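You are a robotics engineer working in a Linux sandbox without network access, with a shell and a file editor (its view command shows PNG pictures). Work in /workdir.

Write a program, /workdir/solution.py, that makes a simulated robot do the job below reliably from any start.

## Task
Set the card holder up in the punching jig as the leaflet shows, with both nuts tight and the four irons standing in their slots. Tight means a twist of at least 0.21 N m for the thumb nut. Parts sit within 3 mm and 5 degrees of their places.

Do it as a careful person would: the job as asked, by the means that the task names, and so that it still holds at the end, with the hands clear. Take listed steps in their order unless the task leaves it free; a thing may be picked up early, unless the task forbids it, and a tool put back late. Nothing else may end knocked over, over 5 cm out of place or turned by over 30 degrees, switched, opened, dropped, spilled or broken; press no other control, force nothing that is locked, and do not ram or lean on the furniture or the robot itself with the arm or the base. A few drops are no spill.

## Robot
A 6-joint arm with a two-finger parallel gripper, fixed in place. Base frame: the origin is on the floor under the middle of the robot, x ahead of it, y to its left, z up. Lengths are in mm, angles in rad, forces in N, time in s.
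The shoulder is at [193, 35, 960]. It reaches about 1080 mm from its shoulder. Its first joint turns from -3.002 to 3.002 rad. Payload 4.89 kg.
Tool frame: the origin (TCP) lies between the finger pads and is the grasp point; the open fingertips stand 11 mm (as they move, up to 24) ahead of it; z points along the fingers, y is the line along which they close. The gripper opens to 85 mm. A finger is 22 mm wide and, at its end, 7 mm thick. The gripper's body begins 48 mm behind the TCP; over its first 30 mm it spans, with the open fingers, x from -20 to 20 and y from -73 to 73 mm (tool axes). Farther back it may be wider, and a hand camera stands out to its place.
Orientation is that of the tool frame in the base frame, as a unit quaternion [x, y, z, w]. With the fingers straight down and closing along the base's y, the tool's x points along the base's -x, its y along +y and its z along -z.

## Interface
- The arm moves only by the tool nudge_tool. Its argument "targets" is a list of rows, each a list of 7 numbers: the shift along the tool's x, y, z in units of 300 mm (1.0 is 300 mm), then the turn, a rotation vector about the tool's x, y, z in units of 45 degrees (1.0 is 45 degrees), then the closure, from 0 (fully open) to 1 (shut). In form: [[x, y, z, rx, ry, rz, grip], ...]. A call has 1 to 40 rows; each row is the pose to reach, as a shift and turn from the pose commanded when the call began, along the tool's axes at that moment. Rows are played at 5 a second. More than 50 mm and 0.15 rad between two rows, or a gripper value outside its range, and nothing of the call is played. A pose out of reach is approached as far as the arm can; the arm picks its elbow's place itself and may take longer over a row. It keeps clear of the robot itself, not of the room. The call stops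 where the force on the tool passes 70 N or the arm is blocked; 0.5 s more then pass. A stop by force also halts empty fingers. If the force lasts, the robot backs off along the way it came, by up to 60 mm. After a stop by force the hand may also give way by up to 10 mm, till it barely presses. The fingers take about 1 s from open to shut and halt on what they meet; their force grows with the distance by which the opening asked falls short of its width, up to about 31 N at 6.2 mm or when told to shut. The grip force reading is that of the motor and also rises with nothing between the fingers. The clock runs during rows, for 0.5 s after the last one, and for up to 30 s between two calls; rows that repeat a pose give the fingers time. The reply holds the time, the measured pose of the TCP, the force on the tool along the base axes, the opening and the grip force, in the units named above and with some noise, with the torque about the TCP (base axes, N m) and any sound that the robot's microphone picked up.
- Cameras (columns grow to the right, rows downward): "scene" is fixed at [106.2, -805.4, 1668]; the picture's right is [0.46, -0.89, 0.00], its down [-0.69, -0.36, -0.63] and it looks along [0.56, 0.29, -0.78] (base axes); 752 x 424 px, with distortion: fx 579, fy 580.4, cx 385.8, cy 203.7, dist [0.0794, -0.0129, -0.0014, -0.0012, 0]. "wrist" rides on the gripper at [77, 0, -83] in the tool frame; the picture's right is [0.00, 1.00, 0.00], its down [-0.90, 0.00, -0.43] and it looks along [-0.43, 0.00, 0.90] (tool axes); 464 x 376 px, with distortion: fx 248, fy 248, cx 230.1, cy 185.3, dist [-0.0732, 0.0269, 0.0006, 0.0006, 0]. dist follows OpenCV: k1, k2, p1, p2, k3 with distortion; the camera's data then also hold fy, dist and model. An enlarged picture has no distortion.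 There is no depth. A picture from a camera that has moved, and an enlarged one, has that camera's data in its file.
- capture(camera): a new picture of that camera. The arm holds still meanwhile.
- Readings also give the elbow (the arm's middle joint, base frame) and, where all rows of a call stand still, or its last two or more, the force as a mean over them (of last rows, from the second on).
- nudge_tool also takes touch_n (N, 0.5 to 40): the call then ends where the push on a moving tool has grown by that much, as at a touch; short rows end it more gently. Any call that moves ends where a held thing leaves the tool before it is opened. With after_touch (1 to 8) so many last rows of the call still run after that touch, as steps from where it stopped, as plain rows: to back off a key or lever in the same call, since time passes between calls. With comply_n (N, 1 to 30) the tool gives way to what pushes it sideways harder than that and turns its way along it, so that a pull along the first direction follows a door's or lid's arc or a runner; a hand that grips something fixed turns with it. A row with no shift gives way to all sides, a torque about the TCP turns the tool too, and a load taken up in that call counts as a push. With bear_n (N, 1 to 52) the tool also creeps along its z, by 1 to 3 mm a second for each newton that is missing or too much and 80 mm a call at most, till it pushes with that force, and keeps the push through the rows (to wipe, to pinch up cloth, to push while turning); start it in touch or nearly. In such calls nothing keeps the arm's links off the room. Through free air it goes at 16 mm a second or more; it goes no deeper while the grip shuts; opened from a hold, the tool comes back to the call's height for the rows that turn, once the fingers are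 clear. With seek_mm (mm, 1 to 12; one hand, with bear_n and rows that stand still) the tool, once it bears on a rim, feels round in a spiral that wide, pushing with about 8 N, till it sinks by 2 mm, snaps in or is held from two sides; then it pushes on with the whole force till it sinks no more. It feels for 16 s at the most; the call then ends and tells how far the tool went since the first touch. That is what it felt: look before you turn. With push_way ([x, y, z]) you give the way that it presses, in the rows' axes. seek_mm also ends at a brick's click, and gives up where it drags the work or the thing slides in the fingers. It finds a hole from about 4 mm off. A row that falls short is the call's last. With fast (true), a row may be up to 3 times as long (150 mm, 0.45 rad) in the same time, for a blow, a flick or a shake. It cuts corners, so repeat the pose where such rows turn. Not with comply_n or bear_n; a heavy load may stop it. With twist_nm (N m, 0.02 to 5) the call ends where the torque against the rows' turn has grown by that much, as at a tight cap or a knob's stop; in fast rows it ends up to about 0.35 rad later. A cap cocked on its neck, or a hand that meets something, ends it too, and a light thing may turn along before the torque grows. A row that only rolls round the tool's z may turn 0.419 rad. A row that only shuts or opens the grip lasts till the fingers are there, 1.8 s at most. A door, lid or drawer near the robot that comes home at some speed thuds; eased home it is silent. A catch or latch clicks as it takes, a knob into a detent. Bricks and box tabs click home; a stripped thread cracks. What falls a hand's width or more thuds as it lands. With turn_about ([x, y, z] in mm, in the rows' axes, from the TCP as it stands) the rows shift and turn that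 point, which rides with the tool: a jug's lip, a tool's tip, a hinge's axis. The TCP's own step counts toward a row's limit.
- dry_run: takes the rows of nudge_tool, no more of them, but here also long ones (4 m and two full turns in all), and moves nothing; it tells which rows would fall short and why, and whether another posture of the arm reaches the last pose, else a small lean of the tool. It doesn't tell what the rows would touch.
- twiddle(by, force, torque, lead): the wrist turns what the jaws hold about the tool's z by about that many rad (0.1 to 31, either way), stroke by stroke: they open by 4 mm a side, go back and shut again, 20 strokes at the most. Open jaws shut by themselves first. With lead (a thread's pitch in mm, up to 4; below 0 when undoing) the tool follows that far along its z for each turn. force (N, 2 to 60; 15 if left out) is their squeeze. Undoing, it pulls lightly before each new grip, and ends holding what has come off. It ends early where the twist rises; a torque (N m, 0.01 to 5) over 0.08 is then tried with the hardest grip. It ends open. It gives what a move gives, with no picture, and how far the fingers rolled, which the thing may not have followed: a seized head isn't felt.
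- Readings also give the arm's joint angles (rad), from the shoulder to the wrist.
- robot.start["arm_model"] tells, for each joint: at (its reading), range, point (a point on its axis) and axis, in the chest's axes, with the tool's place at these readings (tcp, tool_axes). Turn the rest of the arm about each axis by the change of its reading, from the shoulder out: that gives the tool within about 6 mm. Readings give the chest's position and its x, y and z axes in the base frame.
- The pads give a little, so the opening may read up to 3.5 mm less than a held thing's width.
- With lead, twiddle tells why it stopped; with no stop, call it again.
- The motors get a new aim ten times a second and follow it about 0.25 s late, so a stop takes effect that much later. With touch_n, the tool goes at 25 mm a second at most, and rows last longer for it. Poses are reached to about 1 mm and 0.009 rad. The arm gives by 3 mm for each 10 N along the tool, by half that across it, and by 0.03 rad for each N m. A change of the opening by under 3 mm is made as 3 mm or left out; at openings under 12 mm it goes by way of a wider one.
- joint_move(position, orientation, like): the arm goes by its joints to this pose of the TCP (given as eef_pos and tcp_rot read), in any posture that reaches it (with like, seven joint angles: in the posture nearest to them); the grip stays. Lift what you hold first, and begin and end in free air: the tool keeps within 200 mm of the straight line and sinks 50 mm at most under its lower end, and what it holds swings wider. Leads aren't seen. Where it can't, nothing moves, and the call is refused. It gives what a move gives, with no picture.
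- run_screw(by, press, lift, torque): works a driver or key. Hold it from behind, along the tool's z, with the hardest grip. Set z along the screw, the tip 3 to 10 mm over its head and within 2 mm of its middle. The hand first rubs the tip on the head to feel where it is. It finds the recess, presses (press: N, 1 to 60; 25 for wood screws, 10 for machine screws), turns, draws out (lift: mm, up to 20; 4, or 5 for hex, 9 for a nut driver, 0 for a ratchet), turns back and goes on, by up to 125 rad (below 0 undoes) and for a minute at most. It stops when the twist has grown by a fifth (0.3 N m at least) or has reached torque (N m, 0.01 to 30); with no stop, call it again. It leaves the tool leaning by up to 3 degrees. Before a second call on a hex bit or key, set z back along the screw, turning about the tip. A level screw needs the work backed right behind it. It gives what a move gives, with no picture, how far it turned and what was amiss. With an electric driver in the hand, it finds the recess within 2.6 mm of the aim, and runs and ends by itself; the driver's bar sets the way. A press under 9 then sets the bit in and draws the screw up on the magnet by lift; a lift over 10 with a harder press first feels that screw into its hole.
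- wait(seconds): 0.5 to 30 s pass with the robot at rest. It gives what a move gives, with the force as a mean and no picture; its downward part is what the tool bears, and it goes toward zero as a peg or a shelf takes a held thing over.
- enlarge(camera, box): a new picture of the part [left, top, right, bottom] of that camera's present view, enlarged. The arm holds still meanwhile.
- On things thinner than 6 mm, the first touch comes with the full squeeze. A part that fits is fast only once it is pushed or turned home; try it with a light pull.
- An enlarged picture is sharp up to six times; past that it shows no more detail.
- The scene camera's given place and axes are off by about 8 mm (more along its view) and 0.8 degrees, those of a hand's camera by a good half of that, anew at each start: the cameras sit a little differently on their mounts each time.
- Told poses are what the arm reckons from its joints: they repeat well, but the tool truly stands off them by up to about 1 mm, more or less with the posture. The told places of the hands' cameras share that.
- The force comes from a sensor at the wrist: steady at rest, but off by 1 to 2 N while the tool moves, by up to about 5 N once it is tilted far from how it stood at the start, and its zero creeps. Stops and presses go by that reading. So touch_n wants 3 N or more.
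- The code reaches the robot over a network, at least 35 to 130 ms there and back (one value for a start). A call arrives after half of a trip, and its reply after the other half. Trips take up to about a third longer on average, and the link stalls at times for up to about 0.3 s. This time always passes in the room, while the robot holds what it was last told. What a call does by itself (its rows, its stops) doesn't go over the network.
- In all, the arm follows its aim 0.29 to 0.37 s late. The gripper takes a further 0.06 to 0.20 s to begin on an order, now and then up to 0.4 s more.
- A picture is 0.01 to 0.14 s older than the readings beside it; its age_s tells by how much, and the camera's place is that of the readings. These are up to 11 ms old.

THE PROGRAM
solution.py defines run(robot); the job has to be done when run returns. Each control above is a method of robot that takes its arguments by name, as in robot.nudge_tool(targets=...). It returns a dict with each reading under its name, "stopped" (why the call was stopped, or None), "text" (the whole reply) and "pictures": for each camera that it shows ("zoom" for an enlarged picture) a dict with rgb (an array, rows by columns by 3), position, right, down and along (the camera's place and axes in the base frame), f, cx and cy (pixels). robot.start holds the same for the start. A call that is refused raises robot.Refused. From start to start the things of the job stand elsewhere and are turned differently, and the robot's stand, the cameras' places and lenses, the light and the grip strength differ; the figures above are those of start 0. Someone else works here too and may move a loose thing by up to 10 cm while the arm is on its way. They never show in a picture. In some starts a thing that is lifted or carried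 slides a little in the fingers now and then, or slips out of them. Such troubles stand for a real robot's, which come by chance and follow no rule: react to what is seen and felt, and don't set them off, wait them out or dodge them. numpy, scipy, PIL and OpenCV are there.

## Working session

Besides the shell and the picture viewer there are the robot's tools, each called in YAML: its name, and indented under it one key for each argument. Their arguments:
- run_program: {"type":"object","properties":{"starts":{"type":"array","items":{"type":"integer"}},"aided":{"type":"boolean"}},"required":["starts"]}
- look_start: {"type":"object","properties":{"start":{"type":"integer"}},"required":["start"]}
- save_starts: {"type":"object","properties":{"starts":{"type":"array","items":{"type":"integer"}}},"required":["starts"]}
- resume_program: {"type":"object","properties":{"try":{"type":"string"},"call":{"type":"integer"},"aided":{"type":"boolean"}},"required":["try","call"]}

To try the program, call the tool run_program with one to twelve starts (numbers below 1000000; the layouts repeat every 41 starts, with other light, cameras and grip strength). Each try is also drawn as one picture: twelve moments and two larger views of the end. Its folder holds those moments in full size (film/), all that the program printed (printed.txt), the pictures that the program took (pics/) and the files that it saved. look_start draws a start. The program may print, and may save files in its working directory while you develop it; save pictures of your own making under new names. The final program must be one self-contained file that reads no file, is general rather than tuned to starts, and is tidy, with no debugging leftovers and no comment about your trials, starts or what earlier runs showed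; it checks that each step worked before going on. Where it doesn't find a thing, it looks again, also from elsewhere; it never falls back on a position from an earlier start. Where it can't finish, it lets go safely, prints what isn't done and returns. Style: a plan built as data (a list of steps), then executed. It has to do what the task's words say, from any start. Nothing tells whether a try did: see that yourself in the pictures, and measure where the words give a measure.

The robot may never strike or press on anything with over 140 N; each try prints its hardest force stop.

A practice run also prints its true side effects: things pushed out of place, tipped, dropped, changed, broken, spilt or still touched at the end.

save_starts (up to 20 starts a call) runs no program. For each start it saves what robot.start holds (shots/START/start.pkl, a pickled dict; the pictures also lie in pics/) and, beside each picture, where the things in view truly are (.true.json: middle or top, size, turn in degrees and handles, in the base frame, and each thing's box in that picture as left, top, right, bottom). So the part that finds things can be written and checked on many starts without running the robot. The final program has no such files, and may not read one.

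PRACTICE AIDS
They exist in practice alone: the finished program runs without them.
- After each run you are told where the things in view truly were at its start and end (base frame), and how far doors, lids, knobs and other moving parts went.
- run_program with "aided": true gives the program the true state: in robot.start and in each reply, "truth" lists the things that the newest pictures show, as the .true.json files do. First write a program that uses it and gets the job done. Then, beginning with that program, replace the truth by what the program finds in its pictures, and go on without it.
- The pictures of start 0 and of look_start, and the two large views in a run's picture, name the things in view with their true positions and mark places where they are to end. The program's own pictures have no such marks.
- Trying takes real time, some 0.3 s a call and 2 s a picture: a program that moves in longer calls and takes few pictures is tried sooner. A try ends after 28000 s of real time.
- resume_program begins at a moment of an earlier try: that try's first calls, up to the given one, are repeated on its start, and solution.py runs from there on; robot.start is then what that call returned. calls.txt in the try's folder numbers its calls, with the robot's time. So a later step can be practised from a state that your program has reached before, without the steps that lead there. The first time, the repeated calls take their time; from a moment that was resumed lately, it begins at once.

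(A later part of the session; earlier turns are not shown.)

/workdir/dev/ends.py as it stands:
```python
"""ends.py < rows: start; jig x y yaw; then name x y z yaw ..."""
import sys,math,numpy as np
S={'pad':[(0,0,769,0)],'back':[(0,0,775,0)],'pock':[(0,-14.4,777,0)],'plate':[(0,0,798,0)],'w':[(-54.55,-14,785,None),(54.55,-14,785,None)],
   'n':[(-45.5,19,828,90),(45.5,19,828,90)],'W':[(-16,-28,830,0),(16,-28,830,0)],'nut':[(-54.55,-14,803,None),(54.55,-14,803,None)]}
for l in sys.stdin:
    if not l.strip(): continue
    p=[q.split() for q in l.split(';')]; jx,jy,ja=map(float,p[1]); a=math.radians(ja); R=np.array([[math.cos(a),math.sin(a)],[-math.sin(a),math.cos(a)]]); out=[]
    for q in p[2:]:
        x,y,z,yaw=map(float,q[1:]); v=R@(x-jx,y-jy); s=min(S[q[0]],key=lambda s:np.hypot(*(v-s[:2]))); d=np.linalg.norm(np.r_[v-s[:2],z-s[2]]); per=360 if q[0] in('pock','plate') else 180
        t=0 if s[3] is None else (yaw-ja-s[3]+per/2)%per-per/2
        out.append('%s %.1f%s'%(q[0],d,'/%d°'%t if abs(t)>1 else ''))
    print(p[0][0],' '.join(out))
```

run_program:
  starts: [411,414,417,420,423,426,429,432,435,438]

```text
start 411: the program ran to its end; ended at 1381 s after 715 calls; force stops 0; side effects: none; picture: runs/061_start411/film.png
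truly, at the start (base frame, mm): punching jig middle [670.0, -310.0, 775.0], turned -90.0 degrees; punching pad middle [638.0, 118.0, 760.0], turned -88.0 degrees; tan back panel middle [637.0, -7.0, 764.0], turned -92.0 degrees; brown pocket panel middle [637.0, -132.0, 764.0], turned -87.0 degrees; clear guide plate middle [611.0, -510.0, 779.0], turned -89.0 degrees; fibre washer middle [536.0, -466.0, 765.0], turned -89.0 degrees; fibre washer middle [536.0, -516.0, 765.0], turned -89.0 degrees; narrow stitching iron middle [534.0, -656.0, 807.0], turned -89.0 degrees; narrow stitching iron middle [533.0, -566.0, 807.0], turned -89.0 degrees; wide stitching iron middle [534.0, -701.0, 807.0], turned -89.0 degrees; wide stitching iron middle [533.0, -611.0, 807.0], turned -89.0 degrees; thumb nut middle [617.0, -630.0, 770.0], turned -89.0 degrees; thumb nut middle [618.0, -690.0, 770.0], turned -89.0 degrees; leather tray middle [637.0, -7.0, 756.0], turned -90.0 degrees
truly, at the end (base frame, mm): punching jig middle [649.0, -295.0, 775.0], turned -80.0 degrees; punching pad middle [649.0, -295.0, 769.0], turned -80.0 degrees; tan back panel middle [649.0, -296.0, 775.0], turned -80.0 degrees; brown pocket panel middle [635.0, -298.0, 777.0], turned -82.0 degrees; clear guide plate middle [649.0, -295.0, 798.0], turned -80.0 degrees; fibre washer middle [644.0, -350.0, 786.0], turned -19.0 degrees; narrow stitching iron middle [677.0, -337.0, 828.0], turned 10.0 degrees; narrow stitching iron middle [660.0, -244.0, 828.0], turned 10.0 degrees; wide stitching iron middle [624.0, -316.0, 830.0], turned -80.0 degrees; wide stitching iron middle [618.0, -284.0, 830.0], turned -80.0 degrees; thumb nut middle [625.0, -243.0, 803.0], turned 177.0 degrees; thumb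 nut middle [645.0, -351.0, 803.0], turned 158.0 degrees; iron tray middle [579.0, -580.0, 765.0], turned -90.0 degrees; leather tray middle [637.0, -3.0, 756.0], turned -90.0 degrees; tape backing scrap middle [938.0, -401.0, 750.0], its own corners [[922.0, -399.0, 750.0], [923.0, -408.0, 750.0], [952.0, -403.0, 750.0], [950.0, -396.0, 750.0]], 100% lying open; pencil middle [974.0, -388.0, 754.0], turned -176.0 degrees
stand the right narrow stitching iron: the narrow stitching iron does not sit in its place
stand the right narrow stitching iron: the narrow stitching iron does not sit in its place

start 414: the program ran to its end; ended at 1213 s after 583 calls; force stops 0; side effects: none; picture: runs/061_start414/film.png
truly, at the start (base frame, mm): punching jig middle [640.0, -359.0, 775.0], turned -9.0 degrees; punching pad middle [629.0, 50.0, 760.0], turned -85.0 degrees; tan back panel middle [635.0, -75.0, 764.0], turned -89.0 degrees; brown pocket panel middle [642.0, -200.0, 764.0], turned -84.0 degrees; clear guide plate middle [614.0, -593.0, 779.0], turned -91.0 degrees; fibre washer middle [540.0, -547.0, 765.0], turned -91.0 degrees; fibre washer middle [539.0, -597.0, 765.0], turned -91.0 degrees; narrow stitching iron middle [532.0, -736.0, 807.0], turned -91.0 degrees; narrow stitching iron middle [533.0, -646.0, 807.0], turned -91.0 degrees; wide stitching iron middle [531.0, -781.0, 807.0], turned -91.0 degrees; wide stitching iron middle [532.0, -691.0, 807.0], turned -91.0 degrees; thumb nut middle [616.0, -713.0, 770.0], turned -91.0 degrees; thumb nut middle [615.0, -773.0, 770.0], turned -91.0 degrees
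truly, at the end (base frame, mm): punching jig middle [640.0, -359.0, 775.0], turned -9.0 degrees; punching pad middle [640.0, -359.0, 769.0], turned -9.0 degrees; tan back panel middle [639.0, -358.0, 775.0], turned -9.0 degrees; brown pocket panel middle [637.0, -373.0, 777.0], turned -9.0 degrees; clear guide plate middle [640.0, -359.0, 798.0], turned -9.0 degrees; fibre washer middle [691.0, -381.0, 785.0], turned -97.0 degrees; narrow stitching iron middle [686.0, -348.0, 828.0], turned -99.0 degrees; narrow stitching iron middle [597.0, -334.0, 828.0], turned -99.0 degrees; wide stitching iron middle [652.0, -388.0, 830.0], turned -8.0 degrees; wide stitching iron middle [620.0, -384.0, 830.0], turned -9.0 degrees; thumb nut middle [584.0, -365.0, 803.0], turned -124.0 degrees; thumb nut middle [692.0, -381.0, 803.0], turned -106.0 degrees; iron tray middle [577.0, -663.0, 765.0], turned -92.0 degrees; tape backing scrap middle [938.0, -451.0, 750.0], its own corners [[921.0, -450.0, 750.0], [923.0, -458.0, 750.0], [952.0, -453.0, 750.0], [950.0, -446.0, 750.0]], 100% lying open; leather tray middle [635.0, -75.0, 756.0], turned -87.0 degrees; pencil middle [974.0, -438.0, 754.0], turned -176.0 degrees

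start 417: the program ran to its end; ended at 1183 s after 553 calls; force stops 0; side effects: none; picture: runs/061_start417/film.png
truly, at the start (base frame, mm): punching jig middle [670.0, -310.0, 775.0], turned -90.0 degrees; punching pad middle [571.0, 126.0, 760.0], turned -82.0 degrees; tan back panel middle [584.0, 2.0, 764.0], turned -86.0 degrees; brown pocket panel middle [597.0, -123.0, 764.0], turned -81.0 degrees; clear guide plate middle [611.0, -537.0, 779.0], turned -93.0 degrees; fibre washer middle [538.0, -488.0, 765.0], turned -93.0 degrees; fibre washer middle [536.0, -538.0, 765.0], turned -93.0 degrees; narrow stitching iron middle [523.0, -677.0, 807.0], turned -93.0 degrees; narrow stitching iron middle [529.0, -588.0, 807.0], turned -93.0 degrees; wide stitching iron middle [521.0, -722.0, 807.0], turned -93.0 degrees; wide stitching iron middle [526.0, -632.0, 807.0], turned -93.0 degrees; thumb nut middle [609.0, -657.0, 770.0], turned -93.0 degrees; thumb nut middle [605.0, -717.0, 770.0], turned -93.0 degrees; iron tray middle [577.0, -605.0, 765.0], turned -93.0 degrees
truly, at the end (base frame, mm): punching jig middle [670.0, -310.0, 775.0], turned -90.0 degrees; punching pad middle [671.0, -310.0, 769.0], turned -90.0 degrees; tan back panel middle [671.0, -310.0, 775.0], turned -90.0 degrees; brown pocket panel middle [655.0, -310.0, 777.0], turned -90.0 degrees; clear guide plate middle [670.0, -311.0, 798.0], turned -90.0 degrees; fibre washer middle [657.0, -364.0, 785.0], turned -30.0 degrees; narrow stitching iron middle [689.0, -355.0, 828.0], turned 0.0 degrees; narrow stitching iron middle [690.0, -264.0, 828.0], turned 0.0 degrees; wide stitching iron middle [643.0, -327.0, 830.0], turned -90.0 degrees; wide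 stitching iron middle [641.0, -295.0, 830.0], turned -90.0 degrees; thumb nut middle [656.0, -255.0, 803.0], turned -27.0 degrees; thumb nut middle [656.0, -365.0, 803.0], turned -22.0 degrees; iron tray middle [576.0, -605.0, 765.0], turned -93.0 degrees; tape backing scrap middle [938.0, -401.0, 750.0], its own corners [[922.0, -399.0, 750.0], [923.0, -408.0, 750.0], [952.0, -403.0, 750.0], [950.0, -396.0, 750.0]], 100% lying open; pencil middle [974.0, -388.0, 754.0], turned -176.0 degrees; leather tray middle [584.0, 2.0, 756.0], turned -84.0 degrees
smooth the brown pocket panel: the brown pocket panel does not lie flat

start 420: the program ran to its end; ended at 1241 s after 586 calls; force stops 0; side effects: none; picture: runs/061_start420/film.png
truly, at the start (base frame, mm): punching jig middle [670.0, -10.0, 775.0], turned -90.0 degrees; punching pad middle [610.0, 433.0, 760.0], turned -96.0 degrees; tan back panel middle [593.0, 309.0, 764.0], turned -100.0 degrees; brown pocket panel middle [575.0, 185.0, 764.0], turned -95.0 degrees; clear guide plate middle [627.0, -239.0, 779.0], turned -94.0 degrees; fibre washer middle [556.0, -188.0, 765.0], turned -94.0 degrees; fibre washer middle [552.0, -238.0, 765.0], turned -94.0 degrees; narrow stitching iron middle [538.0, -378.0, 807.0], turned -94.0 degrees; narrow stitching iron middle [545.0, -288.0, 807.0], turned -94.0 degrees; wide stitching iron middle [535.0, -423.0, 807.0], turned -94.0 degrees; wide stitching iron middle [541.0, -333.0, 807.0], turned -94.0 degrees; thumb nut middle [624.0, -359.0, 770.0], turned -94.0 degrees; thumb nut middle [620.0, -419.0, 770.0], turned -94.0 degrees; leather tray middle [593.0, 309.0, 756.0], turned -98.0 degrees
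truly, at the end (base frame, mm): punching jig middle [670.0, -10.0, 775.0], turned -90.0 degrees; punching pad middle [671.0, -10.0, 769.0], turned 90.0 degrees; tan back panel middle [671.0, -10.0, 775.0], turned 90.0 degrees; brown pocket panel middle [656.0, -10.0, 777.0], turned -90.0 degrees; clear guide plate middle [670.0, -10.0, 798.0], turned -90.0 degrees; fibre washer middle [656.0, -64.0, 785.0], turned -30.0 degrees; narrow stitching iron middle [689.0, -54.0, 828.0], turned 0.0 degrees; narrow stitching iron middle [689.0, 37.0, 828.0], turned 0.0 degrees; wide stitching iron middle [643.0, -26.0, 830.0], turned -90.0 degrees; wide stitching iron middle [643.0, 6.0, 830.0], turned -90.0 degrees; thumb nut middle [656.0, 45.0, 803.0], turned -24.0 degrees; thumb nut middle [656.0, -64.0, 803.0], turned -23.0 degrees; iron tray middle [588.0, -306.0, 765.0], turned -94.0 degrees; tape backing scrap middle [938.0, -101.0, 750.0], its own corners [[921.0, -100.0, 750.0], [923.0, -108.0, 750.0], [952.0, -103.0, 750.0], [950.0, -96.0, 750.0]], 100% lying open; pencil middle [974.0, -88.0, 754.0], turned -176.0 degrees; leather tray middle [593.0, 309.0, 756.0], turned -98.0 degrees
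lay the punching pad: the arm stopped: stopped in row 5: the held thing left the tool; the commanded pose is now the measured one

start 423: the program ran to its end; ended at 1124 s after 570 calls; force stops 0; side effects: none; picture: runs/061_start423/film.png
truly, at the start (base frame, mm): punching jig middle [720.0, -260.0, 775.0], turned -90.0 degrees; punching pad middle [613.0, 175.0, 760.0], turned -79.0 degrees; tan back panel middle [634.0, 52.0, 764.0], turned -83.0 degrees; brown pocket panel middle [654.0, -72.0, 764.0], turned -78.0 degrees; clear guide plate middle [662.0, -451.0, 779.0], turned -93.0 degrees; fibre washer middle [590.0, -401.0, 765.0], turned -93.0 degrees; fibre washer middle [587.0, -451.0, 765.0], turned -93.0 degrees; narrow stitching iron middle [575.0, -591.0, 807.0], turned -93.0 degrees; narrow stitching iron middle [580.0, -501.0, 807.0], turned -93.0 degrees; wide stitching iron middle [572.0, -636.0, 807.0], turned -93.0 degrees; wide stitching iron middle [577.0, -546.0, 807.0], turned -93.0 degrees; thumb nut middle [660.0, -571.0, 770.0], turned -93.0 degrees; thumb nut middle [657.0, -631.0, 770.0], turned -93.0 degrees; leather tray middle [634.0, 52.0, 756.0], turned -81.0 degrees
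truly, at the end (base frame, mm): punching jig middle [718.0, -257.0, 775.0], turned -90.0 degrees; punching pad middle [718.0, -257.0, 769.0], turned -90.0 degrees; tan back panel middle [718.0, -258.0, 775.0], turned -90.0 degrees; brown pocket panel middle [703.0, -257.0, 777.0], turned -91.0 degrees; clear guide plate middle [718.0, -257.0, 798.0], turned -90.0 degrees; fibre washer middle [705.0, -311.0, 786.0], turned -29.0 degrees; narrow stitching iron middle [737.0, -305.0, 828.0], turned 0.0 degrees; narrow stitching iron middle [737.0, -211.0, 828.0], turned 0.0 degrees; wide stitching iron middle [689.0, -273.0, 830.0], turned -90.0 degrees; wide stitching iron middle [689.0, -241.0, 830.0], turned -90.0 degrees; thumb nut middle [704.0, -202.0, 803.0], turned 140.0 degrees; thumb nut middle [704.0, -312.0, 803.0], turned 140.0 degrees; iron tray middle [625.0, -519.0, 765.0], turned -94.0 degrees; tape backing scrap middle [988.0, -351.0, 750.0], its own corners [[971.0, -350.0, 750.0], [973.0, -358.0, 750.0], [1002.0, -353.0, 750.0], [1000.0, -346.0, 750.0]], 100% lying open; leather tray middle [634.0, 52.0, 756.0], turned -81.0 degrees; pencil middle [1024.0, -338.0, 754.0], turned -176.0 degrees

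start 426: the program ran to its end; ended at 1191 s after 574 calls; force stops 0; side effects: none; picture: runs/061_start426/film.png
truly, at the start (base frame, mm): punching jig middle [693.0, 325.0, 775.0], turned -45.0 degrees; punching pad middle [305.0, 593.0, 760.0], turned -43.0 degrees; tan back panel middle [394.0, 505.0, 764.0], turned -47.0 degrees; brown pocket panel middle [482.0, 417.0, 764.0], turned -42.0 degrees; clear guide plate middle [798.0, 140.0, 779.0], turned -48.0 degrees; fibre washer middle [712.0, 124.0, 765.0], turned -48.0 degrees; fibre washer middle [746.0, 86.0, 765.0], turned -48.0 degrees; narrow stitching iron middle [836.0, -21.0, 807.0], turned -48.0 degrees; narrow stitching iron middle [776.0, 46.0, 807.0], turned -48.0 degrees; wide stitching iron middle [866.0, -54.0, 807.0], turned -48.0 degrees; wide stitching iron middle [806.0, 13.0, 807.0], turned -48.0 degrees; thumb nut middle [882.0, 54.0, 770.0], turned -48.0 degrees; thumb nut middle [922.0, 9.0, 770.0], turned -48.0 degrees; iron tray middle [823.0, 68.0, 765.0], turned -48.0 degrees
truly, at the end (base frame, mm): punching jig middle [694.0, 326.0, 775.0], turned -45.0 degrees; punching pad middle [694.0, 326.0, 769.0], turned 135.0 degrees; tan back panel middle [694.0, 325.0, 775.0], turned -45.0 degrees; brown pocket panel middle [683.0, 315.0, 777.0], turned -45.0 degrees; clear guide plate middle [694.0, 325.0, 798.0], turned -45.0 degrees; fibre washer middle [722.0, 277.0, 785.0], turned 40.0 degrees; narrow stitching iron middle [739.0, 307.0, 828.0], turned 45.0 degrees; narrow stitching iron middle [674.0, 372.0, 828.0], turned 45.0 degrees; wide stitching iron middle [686.0, 294.0, 830.0], turned -45.0 degrees; wide stitching iron middle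 [663.0, 317.0, 830.0], turned -45.0 degrees; thumb nut middle [645.0, 354.0, 803.0], turned 20.0 degrees; thumb nut middle [722.0, 277.0, 803.0], turned 32.0 degrees; iron tray middle [820.0, 65.0, 765.0], turned -48.0 degrees; tape backing scrap middle [947.0, 450.0, 750.0], its own corners [[934.0, 440.0, 750.0], [941.0, 435.0, 750.0], [958.0, 459.0, 750.0], [952.0, 462.0, 750.0]], 100% lying open; pencil middle [963.0, 485.0, 754.0], turned -131.0 degrees; punching leaflet middle [1047.0, 119.0, 883.0], turned -57.0 degrees

start 429: the program ran to its end; ended at 1566 s after 809 calls; force stops 0; side effects: none; picture: runs/061_start429/film.png
truly, at the start (base frame, mm): punching jig middle [216.0, 714.0, 775.0], turned -110.0 degrees; punching pad middle [-219.0, 573.0, 760.0], turned 17.0 degrees; tan back panel middle [-98.0, 605.0, 764.0], turned 13.0 degrees; brown pocket panel middle [23.0, 637.0, 764.0], turned 18.0 degrees; clear guide plate middle [403.0, 628.0, 779.0], turned -2.0 degrees; fibre washer middle [355.0, 555.0, 765.0], turned -2.0 degrees; fibre washer middle [405.0, 553.0, 765.0], turned -2.0 degrees; narrow stitching iron middle [545.0, 543.0, 807.0], turned -2.0 degrees; narrow stitching iron middle [455.0, 547.0, 807.0], turned -2.0 degrees; wide stitching iron middle [590.0, 541.0, 807.0], turned -2.0 degrees; wide stitching iron middle [500.0, 545.0, 807.0], turned -2.0 degrees; thumb nut middle [523.0, 628.0, 770.0], turned -2.0 degrees; thumb nut middle [583.0, 626.0, 770.0], turned -2.0 degrees; iron tray middle [472.0, 595.0, 765.0], turned -2.0 degrees
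truly, at the end (base frame, mm): punching jig middle [216.0, 714.0, 775.0], turned -110.0 degrees; punching pad middle [216.0, 714.0, 769.0], turned 70.0 degrees; tan back panel middle [216.0, 714.0, 775.0], turned 70.0 degrees; brown pocket panel middle [202.0, 718.0, 777.0], turned -110.0 degrees; clear guide plate middle [216.0, 714.0, 798.0], turned -110.0 degrees; fibre washer middle [221.0, 770.0, 785.0], turned -50.0 degrees; narrow stitching iron middle [218.0, 664.0, 828.0], turned -20.0 degrees; narrow stitching iron middle [249.0, 750.0, 828.0], turned -20.0 degrees; wide stitching iron middle [185.0, 709.0, 830.0], turned 70.0 degrees; wide stitching iron middle [196.0, 739.0, 830.0], turned 70.0 degrees; thumb nut middle [222.0, 770.0, 803.0], turned -45.0 degrees; thumb nut middle [184.0, 667.0, 803.0], turned 70.0 degrees; tape backing scrap middle [301.0, 938.0, 750.0], its own corners [[299.0, 922.0, 750.0], [308.0, 923.0, 750.0], [303.0, 952.0, 750.0], [296.0, 950.0, 750.0]], 100% lying open; leather card holder middle [82.0, 956.0, 751.0], turned 21.0 degrees; pencil middle [288.0, 974.0, 754.0], turned -86.0 degrees; leather tray middle [-98.0, 605.0, 756.0], turned 15.0 degrees
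start the right thumb nut: the arm stopped: stopped in row 9: the held thing left the tool; the commanded pose is now the measured one
start the right thumb nut: the thumb nut does not sit in its place
start the right thumb nut: the thumb nut does not sit in its place

start 432: the program ran to its end; ended at 1234 s after 641 calls; force stops 0; side effects: none; picture: runs/061_start432/film.png
truly, at the start (base frame, mm): punching jig middle [676.0, -141.0, 775.0], turned -99.0 degrees; punching pad middle [590.0, 304.0, 760.0], turned -99.0 degrees; tan back panel middle [567.0, 182.0, 764.0], turned -103.0 degrees; brown pocket panel middle [543.0, 59.0, 764.0], turned -98.0 degrees; clear guide plate middle [568.0, -379.0, 779.0], turned -95.0 degrees; fibre washer middle [497.0, -327.0, 765.0], turned -95.0 degrees; fibre washer middle [493.0, -377.0, 765.0], turned -95.0 degrees; narrow stitching iron middle [476.0, -516.0, 807.0], turned -95.0 degrees; narrow stitching iron middle [484.0, -426.0, 807.0], turned -95.0 degrees; wide stitching iron middle [472.0, -561.0, 807.0], turned -95.0 degrees; wide stitching iron middle [480.0, -471.0, 807.0], turned -95.0 degrees; thumb nut middle [562.0, -499.0, 770.0], turned -95.0 degrees; thumb nut middle [556.0, -558.0, 770.0], turned -95.0 degrees; leather tray middle [567.0, 182.0, 756.0], turned -101.0 degrees
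truly, at the end (base frame, mm): punching jig middle [675.0, -140.0, 775.0], turned -100.0 degrees; punching pad middle [675.0, -140.0, 769.0], turned 81.0 degrees; tan back panel middle [676.0, -140.0, 775.0], turned 80.0 degrees; brown pocket panel middle [661.0, -138.0, 777.0], turned -100.0 degrees; clear guide plate middle [675.0, -140.0, 798.0], turned -100.0 degrees; fibre washer middle [652.0, -191.0, 785.0], turned -39.0 degrees; narrow stitching iron middle [687.0, -189.0, 828.0], turned -10.0 degrees; narrow stitching iron middle [702.0, -99.0, 828.0], turned -10.0 degrees; wide stitching iron middle [644.0, -151.0, 830.0], turned -100.0 degrees; wide stitching iron middle [649.0, -120.0, 830.0], turned -100.0 degrees; thumb nut middle [670.0, -84.0, 803.0], turned -35.0 degrees; thumb nut middle [652.0, -192.0, 803.0], turned -34.0 degrees; tape backing scrap middle [888.0, -251.0, 750.0], its own corners [[872.0, -249.0, 750.0], [873.0, -258.0, 750.0], [902.0, -253.0, 750.0], [900.0, -246.0, 750.0]], 100% lying open; pencil middle [924.0, -238.0, 754.0], turned -176.0 degrees; leather card holder middle [906.0, -32.0, 751.0], turned -69.0 degrees; iron tray middle [528.0, -445.0, 765.0], turned -96.0 degrees

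start 435: the program ran to its end; ended at 1132 s after 555 calls; force stops 0; side effects: none; picture: runs/061_start435/film.png
truly, at the start (base frame, mm): punching jig middle [678.0, -231.0, 775.0], turned 92.0 degrees; punching pad middle [514.0, 80.0, 760.0], turned -89.0 degrees; tan back panel middle [513.0, -45.0, 764.0], turned -93.0 degrees; brown pocket panel middle [512.0, -170.0, 764.0], turned -88.0 degrees; clear guide plate middle [551.0, -463.0, 779.0], turned -88.0 degrees; fibre washer middle [475.0, -420.0, 765.0], turned -88.0 degrees; fibre washer middle [476.0, -470.0, 765.0], turned -88.0 degrees; narrow stitching iron middle [477.0, -610.0, 807.0], turned -88.0 degrees; narrow stitching iron middle [474.0, -520.0, 807.0], turned -88.0 degrees; wide stitching iron middle [478.0, -655.0, 807.0], turned -88.0 degrees; wide stitching iron middle [475.0, -565.0, 807.0], turned -88.0 degrees; thumb nut middle [560.0, -583.0, 770.0], turned -88.0 degrees; thumb nut middle [562.0, -643.0, 770.0], turned -88.0 degrees
truly, at the end (base frame, mm): punching jig middle [678.0, -231.0, 775.0], turned 92.0 degrees; punching pad middle [679.0, -231.0, 769.0], turned -88.0 degrees; tan back panel middle [678.0, -231.0, 775.0], turned -88.0 degrees; brown pocket panel middle [693.0, -231.0, 777.0], turned 92.0 degrees; clear guide plate middle [678.0, -231.0, 798.0], turned 92.0 degrees; fibre washer middle [694.0, -285.0, 785.0], turned -28.0 degrees; narrow stitching iron middle [658.0, -188.0, 828.0], turned 2.0 degrees; narrow stitching iron middle [661.0, -279.0, 828.0], turned 2.0 degrees; wide stitching iron middle [705.0, -215.0, 830.0], turned -88.0 degrees; wide stitching iron middle [706.0, -247.0, 830.0], turned -88.0 degrees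; thumb nut middle [694.0, -285.0, 803.0], turned -26.0 degrees; thumb nut middle [690.0, -176.0, 803.0], turned -21.0 degrees; leather card holder middle [906.0, -132.0, 751.0], turned -69.0 degrees; tape backing scrap middle [888.0, -351.0, 750.0], its own corners [[872.0, -349.0, 750.0], [873.0, -358.0, 750.0], [902.0, -353.0, 750.0], [900.0, -346.0, 750.0]], 100% lying open; pencil middle [924.0, -338.0, 754.0], turned -176.0 degrees; leather tray middle [513.0, -45.0, 756.0], turned -91.0 degrees
start the left thumb nut: the arm stopped: stopped in row 5: the held thing left the tool; the commanded pose is now the measured one

start 438: the program ran to its end; ended at 1084 s after 528 calls; force stops 0; side effects: none; picture: runs/061_start438/film.png
truly, at the start (base frame, mm): punching jig middle [661.0, -328.0, 775.0], turned -11.0 degrees; punching pad middle [703.0, 151.0, 760.0], turned -101.0 degrees; tan back panel middle [674.0, 29.0, 764.0], turned -105.0 degrees; brown pocket panel middle [646.0, -93.0, 764.0], turned -100.0 degrees; clear guide plate middle [651.0, -497.0, 779.0], turned -89.0 degrees; fibre washer middle [575.0, -453.0, 765.0], turned -89.0 degrees; fibre washer middle [576.0, -503.0, 765.0], turned -89.0 degrees; narrow stitching iron middle [574.0, -643.0, 807.0], turned -89.0 degrees; narrow stitching iron middle [573.0, -553.0, 807.0], turned -89.0 degrees; wide stitching iron middle [574.0, -688.0, 807.0], turned -89.0 degrees; wide stitching iron middle [573.0, -598.0, 807.0], turned -89.0 degrees; thumb nut middle [657.0, -617.0, 770.0], turned -89.0 degrees; thumb nut middle [658.0, -677.0, 770.0], turned -89.0 degrees; leather tray middle [674.0, 29.0, 756.0], turned -103.0 degrees; iron tray middle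 [622.0, -567.0, 765.0], turned -89.0 degrees
truly, at the end (base frame, mm): punching jig middle [661.0, -328.0, 775.0], turned -11.0 degrees; punching pad middle [661.0, -328.0, 769.0], turned 169.0 degrees; tan back panel middle [662.0, -328.0, 775.0], turned -11.0 degrees; brown pocket panel middle [658.0, -342.0, 777.0], turned -11.0 degrees; clear guide plate middle [661.0, -328.0, 798.0], turned -11.0 degrees; fibre washer middle [712.0, -352.0, 785.0], turned -99.0 degrees; narrow stitching iron middle [708.0, -318.0, 828.0], turned -101.0 degrees; narrow stitching iron middle [619.0, -301.0, 828.0], turned -101.0 degrees; wide stitching iron middle [673.0, -358.0, 830.0], turned -11.0 degrees; wide stitching iron middle [641.0, -352.0, 830.0], turned -11.0 degrees; thumb nut middle [605.0, -332.0, 803.0], turned -149.0 degrees; thumb nut middle [712.0, -352.0, 803.0], turned -94.0 degrees; iron tray middle [621.0, -567.0, 765.0], turned -89.0 degrees; tape backing scrap middle [988.0, -401.0, 750.0], its own corners [[971.0, -400.0, 750.0], [973.0, -408.0, 750.0], [1002.0, -403.0, 750.0], [1000.0, -396.0, 750.0]], 100% lying open; punching leaflet middle [824.0, -707.0, 883.0], turned -102.0 degrees; pencil middle [1024.0, -388.0, 754.0], turned -176.0 degrees
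start the left thumb nut: the arm stopped: stopped in row 7: the held thing left the tool; the commanded pose is now the measured one
```

```bash
cd /workdir && python3 dev/ends.py <<'E'
411;649 -295 -80;pad 649 -295 769 -80;back 649 -296 775 -80;pock 635 -298 777 -82;plate 649 -295 798 -80;w 644 -350 786 0;n 677 -337 828 10;n 660 -244 828 10;W 624 -316 830 -80;W 618 -284 830 -80;nut 625 -243 803 0;nut 645 -351 803 0
414;640 -359 -9;pad 640 -359 769 -9;back 639 -358 775 -9;pock 637 -373 777 -9;plate 640 -359 798 -9;w 691 -381 785 0;n 686 -348 828 -99;n 597 -334 828 -99;W 652 -388 830 -8;W 620 -384 830 -9;nut 584 -365 803 0;nut 692 -381 803 0
417;670 -310 -90;pad 671 -310 769 -90;back 671 -310 775 -90;pock 655 -310 777 -90;plate 670 -311 798 -90;w 657 -364 785 0;n 689 -355 828 0;n 690 -264 828 0;W 643 -327 830 -90;W 641 -295 830 -90;nut 656 -255 803 0;nut 656 -365 803 0
420;670 -10 -90;pad 671 -10 769 90;back 671 -10 775 90;pock 656 -10 777 -90;plate 670 -10 798 -90;w 656 -64 785 0;n 689 -54 828 0;n 689 37 828 0;W 643 -26 830 -90;W 643 6 830 -90;nut 656 45 803 0;nut 656 -64 803 0
423;718 -257 -90;pad 718 -257 769 -90;back 718 -258 775 -90;pock 703 -257 777 -91;plate 718 -257 798 -90;w 705 -311 786 0;n 737 -305 828 0;n 737 -211 828 0;W 689 -273 830 -90;W 689 -241 830 -90;nut 704 -202 803 0;nut 704 -312 803 0
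426;694 326 -45;pad 694 326 769 135;back 694 325 775 -45;pock 683 315 777 -45;plate 694 325 798 -45;w 722 277 785 0;n 739 307 828 45;n 674 372 828 45;W 686 294 830 -45;W 663 317 830 -45;nut 645 354 803 0;nut 722 277 803 0
429;216 714 -110;pad 216 714 769 70;back 216 714 775 70;pock 202 718 777 -110;plate 216 714 798 -110;w 221 770 785 0;n 218 664 828 -20;n 249 750 828 -20;W 185 709 830 70;W 196 739 830 70;nut 222 770 803 0;nut 184 667 803 0
432;675 -140 -100;pad 675 -140 769 81;back 676 -140 775 80;pock 661 -138 777 -100;plate 675 -140 798 -100;w 652 -191 785 0;n 687 -189 828 -10;n 702 -99 828 -10;W 644 -151 830 -100;W 649 -120 830 -100;nut 670 -84 803 0;nut 652 -192 803 0
435;678 -231 92;pad 679 -231 769 -88;back 678 -231 775 -88;pock 693 -231 777 92;plate 678 -231 798 92;w 694 -285 785 0;n 658 -188 828 2;n 661 -279 828 2;W 705 -215 830 -88;W 706 -247 830 -88;nut 694 -285 803 0;nut 690 -176 803 0
438;661 -328 -11;pad 661 -328 769 169;back 662 -328 775 -11;pock 658 -342 777 -11;plate 661 -328 798 -11;w 712 -352 785 0;n 708 -318 828 -101;n 619 -301 828 -101;W 673 -358 830 -11;W 641 -352 830 -11;nut 605 -332 803 0;nut 712 -352 803 0
E
cat runs/061_start411/printed.txt; ls runs/061_start411 runs/061_start411/film; tail -5 runs/061_start411/calls.txt
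```

```text
411 pad 0.0 back 1.0 pock 0.5/-2° plate 0.0 w 1.7 n 1.5 n 2.9 W 0.4 W 0.7 nut 1.0 nut 0.3
414 pad 0.0 back 1.4 pock 0.8 plate 0.0 w 0.8 n 2.0 n 1.4 W 1.3 W 0.2 nut 0.7 nut 0.5
417 pad 1.0 back 1.0 pock 0.6 plate 1.0 w 1.1 n 0.5 n 1.1 W 1.4 W 1.4 nut 0.5 nut 0.5
420 pad 1.0 back 1.0 pock 0.4 plate 0.0 w 0.5 n 1.5 n 1.5 W 1.0 W 1.0 nut 0.5 nut 0.5
423 pad 0.0 back 1.0 pock 0.6 plate 0.0 w 1.5 n 2.5 n 0.5 W 1.0 W 1.0 nut 0.5 nut 0.5
426 pad 0.0 back 1.0 pock 1.2 plate 1.0 w 0.9 n 0.7 n 1.3 W 1.0 W 0.5 nut 0.9 nut 0.9
429 pad 0.0 back 0.0 pock 1.0 plate 0.0 w 0.5 n 0.8 n 0.5 W 0.9 W 0.9 nut 0.5 nut 0.6
432 pad 0.0 back 1.0 pock 0.5 plate 0.0 w 0.4 n 1.5 n 0.6 W 0.7 W 1.4 nut 0.7 nut 0.8
435 pad 1.0 back 0.0 pock 0.8 plate 0.0 w 0.1 n 1.9 n 1.9 W 1.1 W 1.1 nut 0.1 nut 0.1
438 pad 0.0 back 1.0 pock 0.3 plate 0.0 w 0.2 n 1.3 n 1.0 W 1.7 W 1.1 nut 0.7 nut 0.2
stand the right narrow stitching iron: the narrow stitching iron does not sit in its place
stand the right narrow stitching iron: the narrow stitching iron does not sit in its place
runs/061_start411:
calls.txt
film
film.png
pics
printed.txt
solution.py

runs/061_start411/film:
00_0s.png
01_28s.png
02_67s.png
03_110s.png
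04_159s.png
05_227s.png
06_353s.png
07_675s.png
08_878s.png
09_1027s.png
10_1202s.png
11_1381s.png
711 1375.8 s nudge_tool
712 1377.5 s nudge_tool
713 1379.2 s nudge_tool
714 1379.3 s enlarge
715 1381.4 s nudge_tool
```

View /workdir/runs/061_start411/film.png

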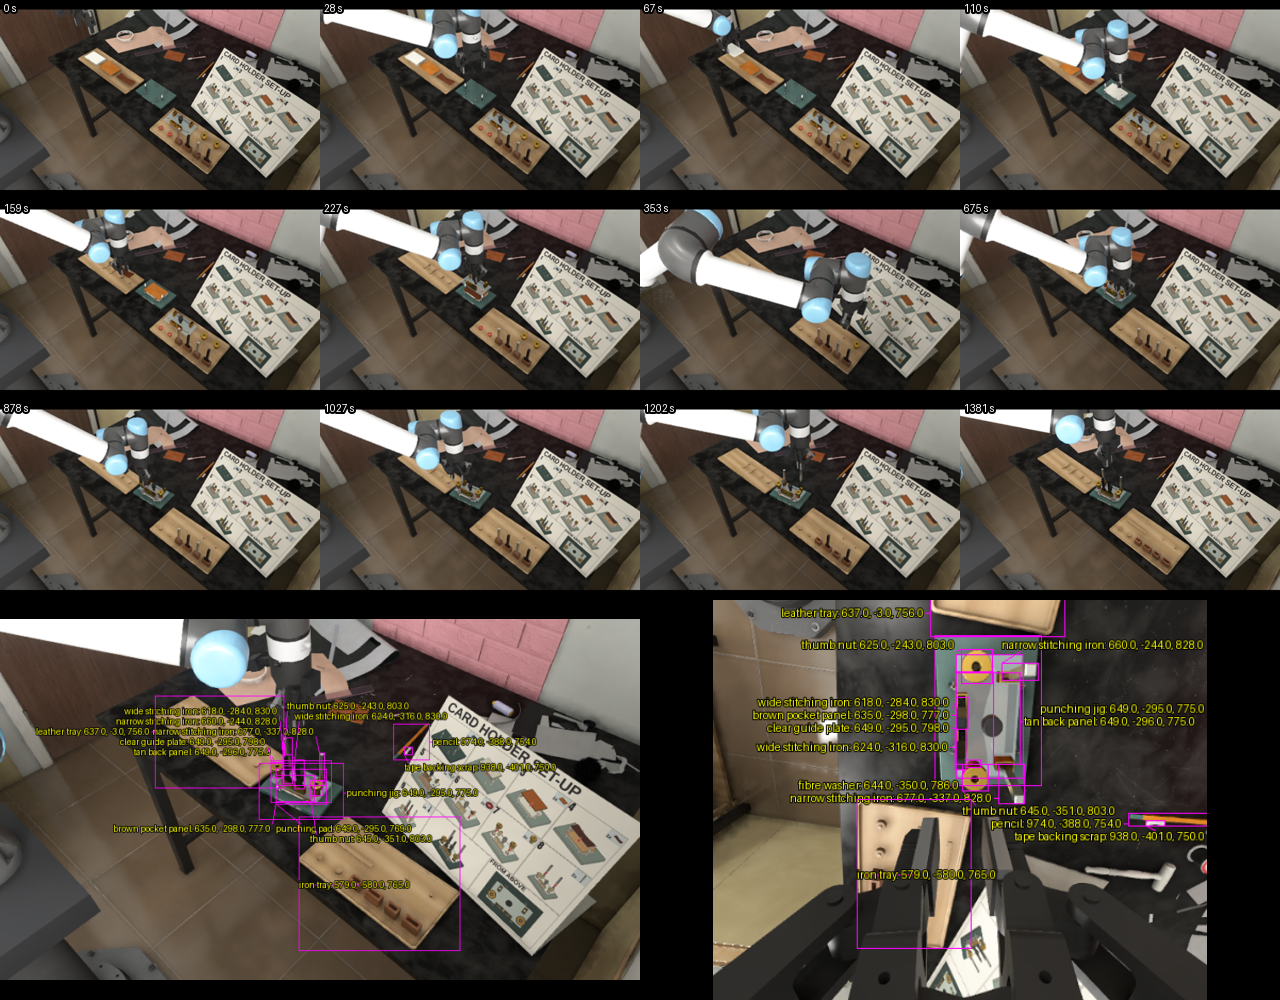

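```bash
cd /workdir && cat dev/y5.py; for r in 049 050 051 052 053 056 060; do python3 dev/y5.py $r 2>&1 | cut -c1-220; done
```

```text
import pickle,sys,glob,numpy as np,math
def last(run):
    f=open(f'{run}/truth.pkl','rb'); L=[]
    while True:
        try: L.append(pickle.load(f))
        except EOFError: break
    return L
for run in sorted(sum([glob.glob(f'/workdir/runs/{r}_start*') for r in sys.argv[1:]],[])):
    L=last(run); jig=[t for n,T in L for t in T if t['name']=='punching jig'][-1]
    a=math.radians(jig['yaw']); R=np.array([[math.cos(a),math.sin(a)],[-math.sin(a),math.cos(a)]])
    out={}
    for n,T in L[-3:]:
        for t in T:
            if 'stitching' in t['name']:
                p=R@(np.array(t['centre'][:2])-jig['centre'][:2])
                seats=[(s*45.5,19) if 'narrow' in t['name'] else (s*16,-28) for s in(-1,1)]
                s=min(seats,key=lambda s:np.linalg.norm(p-s)); d=p-s
                if np.linalg.norm(d)<15: out[s]='(%.1f %.1f t%s)'%(*d,t.get('tilt'))
    print(run[-12:],*[out[k] for k in sorted(out)])
if len(sys.argv)==2: print([t for t in L[-1][1] if 'stitching' in t['name']][0])
/049_start22 (0.1 -0.9 t1) (0.2 0.2 t1) (0.4 1.2 t1) (1.0 0.5 t1)
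/049_start24 (-0.5 0.0 t1) (0.0 -1.0 t1) (-0.0 -1.0 t2) (-0.5 -0.0 t1)
/049_start26 (-0.5 -1.1 t1) (0.3 -8.3 t1)
/049_start28 (-0.7 -1.5 t1) (0.9 0.6 t1) (1.5 0.8 t1) (-0.3 -0.0 t1)
{'name': 'narrow stitching iron', 'centre': [709.0, -318.0, 828.0], 'size': [14.0, 8.0, 105.0], 'yaw': -101.0, 'tilt': 1, 'foot_top_z': [776.0, 881.0]}
/050_start26 (-0.5 -1.1 t1) (1.1 -2.0 t2) (0.9 0.6 t2) (-0.7 -0.3 t2)
{'name': 'narrow stitching iron', 'centre': [644.0, 328.0, 828.0], 'size': [14.0, 8.0, 105.0], 'yaw': -37.0, 'tilt': 2, 'foot_top_z': [776.0, 881.0]}
051_start166 (0.4 -0.4 t1) (-0.4 0.8 t1) (-1.2 1.0 t1) (0.1 -0.4 t1)
051_start170 (1.9 0.4 t3) (0.0 1.2 t1) (-0.6 1.1 t1) (1.2 -0.5 t1)
051_start175 (-1.2 -0.4 t3) (-0.2 0.4 t1) (0.0 0.5 t2) (-0.7 -0.6 t1)
051_start179 (1.5 0.0 t3) (0.0 1.0 t1) (-1.0 1.0 t1) (0.5 -0.0 t2)
051_start183 (0.4 -0.3 t2) (0.3 1.0 t2) (0.2 0.9 t1) (0.5 0.9 t2)
051_start186 (-1.0 -0.0 t2) (1.1 0.3 t1) (0.9 -1.7 t2) (0.0 0.4 t1)
051_start190 (-1.1 -0.3 t2) (0.5 -1.2 t1) (0.7 -0.8 t1) (-1.3 0.5 t1)
051_start192 (-0.9 -0.5 t2) (-0.0 0.4 t2) (1.1 -2.3 t2) (-1.1 -1.2 t1)
{'name': 'narrow stitching iron', 'centre': [708.0, -319.0, 828.0], 'size': [14.0, 8.0, 105.0], 'yaw': -101.0, 'tilt': 1, 'foot_top_z': [776.0, 881.0]}
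052_start206 (-0.5 0.0 t1) (1.0 1.0 t2) (1.0 1.0 t1) (1.5 -0.0 t2)
052_start209 (0.4 -0.1 t2) (-0.5 1.5 t2) (-1.1 0.8 t1) (0.5 -1.4 t2)
052_start213 (2.1 -0.2 t2) (0.6 -1.8 t2) (0.2 -1.3 t2) (-1.6 -0.3 t2)
052_start217 (1.1 1.2 t2) (-1.4 1.4 t1) (-1.0 1.3 t1) (1.0 -0.0 t1)
052_start221 (1.0 0.1 t3) (-0.3 -1.0 t2) (-1.2 -1.0 t2) (0.5 0.1 t2)
052_start228 (-1.1 -0.3 t2) (-0.0 0.1 t1) (0.7 0.4 t1) (-1.2 -0.4 t3)
{'name': 'narrow stitching iron', 'centre': [772.0, -313.0, 828.0], 'size': [14.0, 8.0, 105.0], 'yaw': -114.0, 'tilt': 3, 'foot_top_z': [776.0, 881.0]}
053_start228
053_start247
053_start250
053_start254
053_start258
053_start262
{'name': 'narrow stitching iron', 'centre': [836.0, -21.0, 807.0], 'size': [14.0, 8.0, 105.0], 'yaw': -48.0, 'tilt': 1, 'foot_top_z': [755.0, 860.0]}
056_start269
056_start291
056_start307
056_start313
056_start316
{'name': 'narrow stitching iron', 'centre': [541.0, -605.0, 807.0], 'size': [14.0, 8.0, 105.0], 'yaw': -90.0, 'tilt': 1, 'foot_top_z': [755.0, 860.0]}
060_start330 (-0.6 -0.2 t2) (1.2 -2.4 t2) (0.8 0.7 t1) (-0.9 -0.3 t1)
060_start334 (-1.2 0.9 t2) (0.0 1.2 t2) (0.4 1.2 t1) (-1.0 0.2 t1)
060_start339 (-1.2 -0.4 t2) (0.2 -1.8 t3) (1.0 0.2 t1) (-0.7 -0.6 t1)
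060_start343 (-0.5 0.0 t1) (1.0 -1.0 t1) (1.0 -1.0 t1) (-0.5 -0.0 t1)
060_start351 (-0.2 0.1 t1) (-0.4 1.0 t1) (-0.7 0.9 t1) (1.9 -0.1 t4)
060_start356 (0.3 -1.3 t1) (1.5 0.8 t1) (-0.3 -0.0 t1)
{'name': 'narrow stitching iron', 'centre': [709.0, -318.0, 828.0], 'size': [14.0, 8.0, 105.0], 'yaw': -101.0, 'tilt': 1, 'foot_top_z': [776.0, 881.0]}
```

```bash
cd /workdir && cat dev/hook.py | head -170; ls runs | cut -c1-3 | sort | uniq -c | tr '\n' ' '
```

```text
# ================= dev hook
import pickle, time, sys
_LOG=open('log.txt','w',buffering=1)
_TR=open('truth.pkl','wb')
def show(p): return '[%.1f %.1f %.1f y%.1f t%.1f]'%(*p[:3,3],math.degrees(yaw_of(p)),math.degrees(tilt_of(p)))
class Proxy:
    def __init__(s,r): s.r=r; s.start=r.start; s.Refused=r.Refused; s.n=0; s.truth={}; s.t=0; s.pic=0
    def __getattr__(s,name):
        def call(**k):
            fake=False
            if name=='nudge_tool' and ARMED[0] and W[0].held and np.abs(k['targets'][-1][:3]).max()>.003:
                rows=k['targets']; ARMED[0]-=len(rows)
                if ARMED[0]<=0:
                    i=max(0,ARMED[0]+len(rows)-1); ARMED[0]=0; fake=True; rows=(rows+rows[-1:]*5)[:min(40,i+5)]
                    k['targets']=[r[:6]+[r[6] if j<i else max(0,1-(W[0].arm.gap+14)/85)] for j,r in enumerate(rows)]
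            rep=getattr(s.r,name)(**k); s.n+=1
            if fake: rep['stopped']='INJECTED: the held thing left the tool'
            pass; s.t=rep.get('time',s.t)
            why=rep.get('stopped')
            if why and "row's line" not in why: log('   STOP',name,why[:70],rep.get('eef_pos'))
            if 'twist_nm' in k or (name=='twiddle' and why): log('   MOMENT',rep['moment'],rep['finger_gap'],rep['finger_force'])
            snd=[l for l in rep['text'].split('\n') if 'sound' in l.lower() or 'heard' in l.lower() or 'microphone' in l.lower()]
            if snd: log('   SOUND',snd[0][:120])
            if rep.get('truth'):
                s.last=rep['truth']
                if name=='enlarge': pickle.dump((s.n,rep['truth']),_TR); _TR.flush()
                for t in rep['truth']:
                    same=s.truth.setdefault(t['name'],[]); c=np.array(t['centre'])
                    if not any(np.linalg.norm(c-o)<2.5 for o in same):
                        if len(same)>=(2 if any(w in t['name'] for w in('washer','nut','stitching')) else 1) and name in('enlarge','capture') and not(W[0] and W[0].held and W[0].held.kind.name==t['name']): log('   TRUTH',t['name'],t['centre'],t['yaw'],t.get('tilt'))
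                        same.append(c)
            return rep
        return call
P=[None]; W=[None]; ARMED=[0]; DROPS={}
def log(*a): print('%3d %4.0fs'%(P[0].n,P[0].t),*a,file=_LOG)
def true_near(name,pose,h):
    c=carry(pose,(0,0,-h/2)); L=[t for t in getattr(P[0],'last',[]) if t['name']==name]
    if not L: return ''
    t=min(L,key=lambda t:np.linalg.norm(c-t['centre']))
    return 'T%s y%.0f t%s'%(np.round(np.r_[t['centre'][:2]-c[:2],t['centre'][2]-c[2] if fallen(pose) else t['foot_top_z'][0]-c[2]+h/2],1),wrap(t['yaw']-math.degrees(yaw_of(pose)),180),t.get('tilt'))
PRE=[None]; NF=[6]
def wrapm(cls,name,after):
    f=getattr(cls,name)
    def g(s,*a,**k):
        pre=None if getattr(s,'hold',None) is None else s.hold.copy()
        PRE[0]=pre if name=='see_held' else PRE[0]
        r=f(s,*a,**k); after(s,a,r,pre); return r
    setattr(cls,name,g)
_refine=refine; _locate=locate; LAST=[0,None]; FITS=[]
def locate(*a):
    r=_locate(*a); LAST[:]=r[1],r[0]; return r
def refine(*a):
    r=_refine(*a); FITS.append((a[2],)+r); del FITS[:-14]; return r
def BEST(): return max(FITS[-NF[0]:],key=lambda f:f[2])
def slid(s): return 'steady %.2f'%LAST[0]+' drop %.1f'%(s.hold[2,3]-PRE[0][2,3])+' ahead %.1f'%(s.hold[0,3]-PRE[0][0,3])+' best %.2f'%max([f[2] for f in FITS if np.allclose(f[1],s.arm.pose@s.hold)] or [-1])
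_settle=Arm.settle
def settle(s,g,pt,w):
    n=P[0].n; _settle(s,g,pt,w)
    if w<.3 and P[0].n-n>8: log('  settle',P[0].n-n,np.round((carry(s.pose,pt)-carry(g,pt))[:2],2))
Arm.settle=settle
wrapm(Bench,'find_fixtures',lambda s,a,r,p:log('fixtures',*[show(x) for x in s.places.values()]))
wrapm(Bench,'survey',lambda s,a,r,p:log('survey',np.round(s.mount*[1,1,1,1e3,1e3,1e3],1),*[f.name[:4]+show(x) for f,x in s.places.items()],true_near(JIG.name,s.places[JIG],14)))
wrapm(Bench,'glance',lambda s,a,r,p:log(' glance',a[0].name,'%.2f'%LAST[0],show(seen_from(s.places[a[0]],LAST[1]))) if r is None or LAST[0]<.35 or apart(r,s.places[a[0]])>(.9 if a[0] is JIG else 3) else None)
wrapm(Worker,'best_grasp',lambda s,a,r,p:log(' grasp unease %.1f lean %.2f wrist %.1f'%(r[0],lean_of(r[1]),s.arm.wrist_turn(r[1]))) if r[0]>4 or lean_of(r[1])>.05 else None)
wrapm(Worker,'approach',lambda s,a,r,p:log(' found' if r is not None else ' NOT FOUND',show(a[0].pose),'%.2f'%LAST[0],true_near(a[0].kind.name,a[0].pose,a[0].kind.height)))
wrapm(Worker,'see_held',lambda s,a,r,p:log(' held','' if np.allclose(s.arm.pose@s.hold,LAST[1]) else 'SLID',slid(s),'gap',s.arm.gap,true_near(s.held.kind.name,s.arm.pose@s.hold,s.held.kind.height)))
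wrapm(Worker,'insert',lambda s,a,r,p:log(' insert short %.1f'%r,np.round((s.arm.pose-a[1])[:2,3],1),s.arm.reply['wrist_force']))
wrapm(Worker,'confirm',lambda s,a,r,p:log(' placed',show(seen_from(s.places[JIG]@a[0].seat,LAST[1])),'%.2f'%LAST[0],true_near(a[0].kind.name,s.places[JIG]@a[0].seat,a[0].kind.height)))
wrapm(Worker,'see_nut',lambda s,a,r,p:log(' nut rise %.1f'%r[1],*['%.2f'%f[2] for f in FITS[-3:]]))
wrapm(Worker,'put_down',lambda s,a,r,p:log(' put down',show(s.loose[0].pose)))
wrapm(Bench,'study',lambda s,a,r,p:NF.__setitem__(0,6 if fallen(a[1]) else 11) or log(' study',show(a[1]),'->','OK' if r[0]>0 else 'no',show(r[1]),'margin %.2f'%r[0],true_near(a[0].name,r[1],a[0].height)))
_gauge=Worker.gauge
def gauge(s,step):
    was=s.plate_shift; j=s.places[JIG]; _gauge(s,step); log(' gauge',show(was),'->',show(s.plate_shift),'jig',show(seen_from(j,s.places[JIG])),'%.2f %.2f'%(FITS[-2][2],FITS[-1][2]),true_near(JIG.name,s.places[JIG],14),true_near(PLATE.name,s.places[JIG]@s.plate_shift@PLATE_SEAT,26.1))
Worker.gauge=gauge
wrapm(Bench,'feel',lambda s,a,r,p:log(' feel %.1f'%r))
wrapm(Worker,'lean_iron',lambda s,a,r,p:log(' lean',s.arm.reply['wrist_force'],np.round((s.arm.pose-s.arm.aim)[:3,3],1)))
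wrapm(Bench,'leads',lambda s,a,r,p:log(' leads',*['%.0f,%.0f,t%.0f'%(*carry(x,(0,0,-a[0].height/2))[:2],math.degrees(tilt_of(x))) for x in r]))
_perform=Worker.perform
def perform(s,step):
    KI={k:i for i,k in enumerate(KINDS)}
    st=dict(mount=s.mount,table=s.table,places={f.name:p for f,p in s.places.items()},leaflet=s.leaflet,loose=[(KI[p.kind],p.home,p.pose,p.astray,p.lost_near) for p in s.loose],seated=[PLAN.index(x) for x in s.seated],step=PLAN.index(step),call=P[0].n,model=P[0].start['arm_model'],lens={**P[0].start['pictures']['wrist'],'rgb':None},lens_tool=s.lens_tool,opening=s.arm.opening,shift=s.plate_shift)
    pickle.dump(st,open('state%d.pkl'%PLAN.index(step),'wb'))
    log('STEP',PLAN.index(step),step,'(real %.0fs)'%(time.time()-T0)); return _perform(s,step)
Worker.perform=perform
_print=print
def print(*a,**k):
    if 'file' not in k: log('PRINT',str(a[0])[:150])
    _print(*([str(a[0])[:150]] if 'file' not in k else a),**k)
_run=run; _init=Bench.__init__; T0=time.time()
RESUME=None
def init(s,robot):
    W[0]=s
    if RESUME:
        st=pickle.loads(RESUME); robot.start['arm_model']=st['model']; robot.start['pictures']={'wrist':{**st['lens'],'rgb':np.zeros((376,464,3),np.uint8)}}
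    _init(s,robot)
    if RESUME:
        s.mount,s.table,s.leaflet,s.lens_tool=st['mount'],st['table'],st['leaflet'],st['lens_tool']; s.arm.opening=st['opening']; s.plate_shift=st.get('shift',np.eye(4) if st['step']>4 else None)
        s.places={f:st['places'][f.name] for f in (JIG,LEATHER_TRAY,IRON_TRAY)}; s.loose=[Part(KINDS[i],*p) for i,*p in st['loose']]; s.seated=[PLAN[i] for i in st['seated']]
        P[0].n=st['call']; FIRST[0]=st['step']
Bench.__init__=init
FIRST=[0]; SEED=0; ONLY=None
_perform2=Worker.perform
def perform2(s,step):
    i=PLAN.index(step)
    if i<FIRST[0] or (i and ONLY is not None and i not in ONLY): return True
    ARMED[0]=DROPS.get(i,0)
    if isinstance(ARMED[0],tuple): ARMED[0]=int(np.random.default_rng([i,SEED,int(abs(s.lens_tool[0,3]*10)),int(abs(P[0].start['pictures']['wrist']['f']*100))]).integers(*ARMED[0])); log('DROP at row',ARMED[0])
    ok=_perform2(s,step)
    if not ok and DROPS and i>5:
        log('PRINT FAILED STEP'); s.withdraw(); s.loose=[p for p in s.loose if p.lost_near is None]; return True
    return ok
Worker.perform=perform2
def run(robot):
    P[0]=Proxy(robot); _run(P[0]); log('END real %.0fs'%(time.time()-T0))
SLIDES={}; CUR=[0]; _pick=Worker.pick
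def pick(s,part,tool):
    d=SLIDES.pop(CUR[0],0)
    if isinstance(d,tuple): d=float(np.random.default_rng([CUR[0],SEED,int(abs(s.lens_tool[0,3]*10)),int(abs(P[0].start['pictures']['wrist']['f']*100))]).uniform(*d))
    _pick(s,part,raised(tool,d))
    if d: s.hold=level(0,0,-d)@s.hold; log('SLIDE injected %.1f'%d)
Worker.pick=pick
_perform3=Worker.perform
def perform3(s,step): CUR[0]=PLAN.index(step); return _perform3(s,step)
Worker.perform=perform3
      1 002       1 003       1 004       1 005       1 006       1 007       1 008       1 009       1 010       1 011       1 012       1 013      12 014       1 015       1 016       1 017       2 018       4 019       1 020       1 021       1 022       1 023       3 024       3 025       4 026       6 027       8 028       6 029       6 030       6 031       6 032       1 033       1 034       1 035       8 036       1 037       1 038       8 039       1 040       1 041       1 042       1 043       1 044       1 045       8 046       1 047      10 048       4 049       1 050       8 051       6 052       6 053       1 054       1 055       5 056       1 057       1 058       1 059       6 060      10 061 
```

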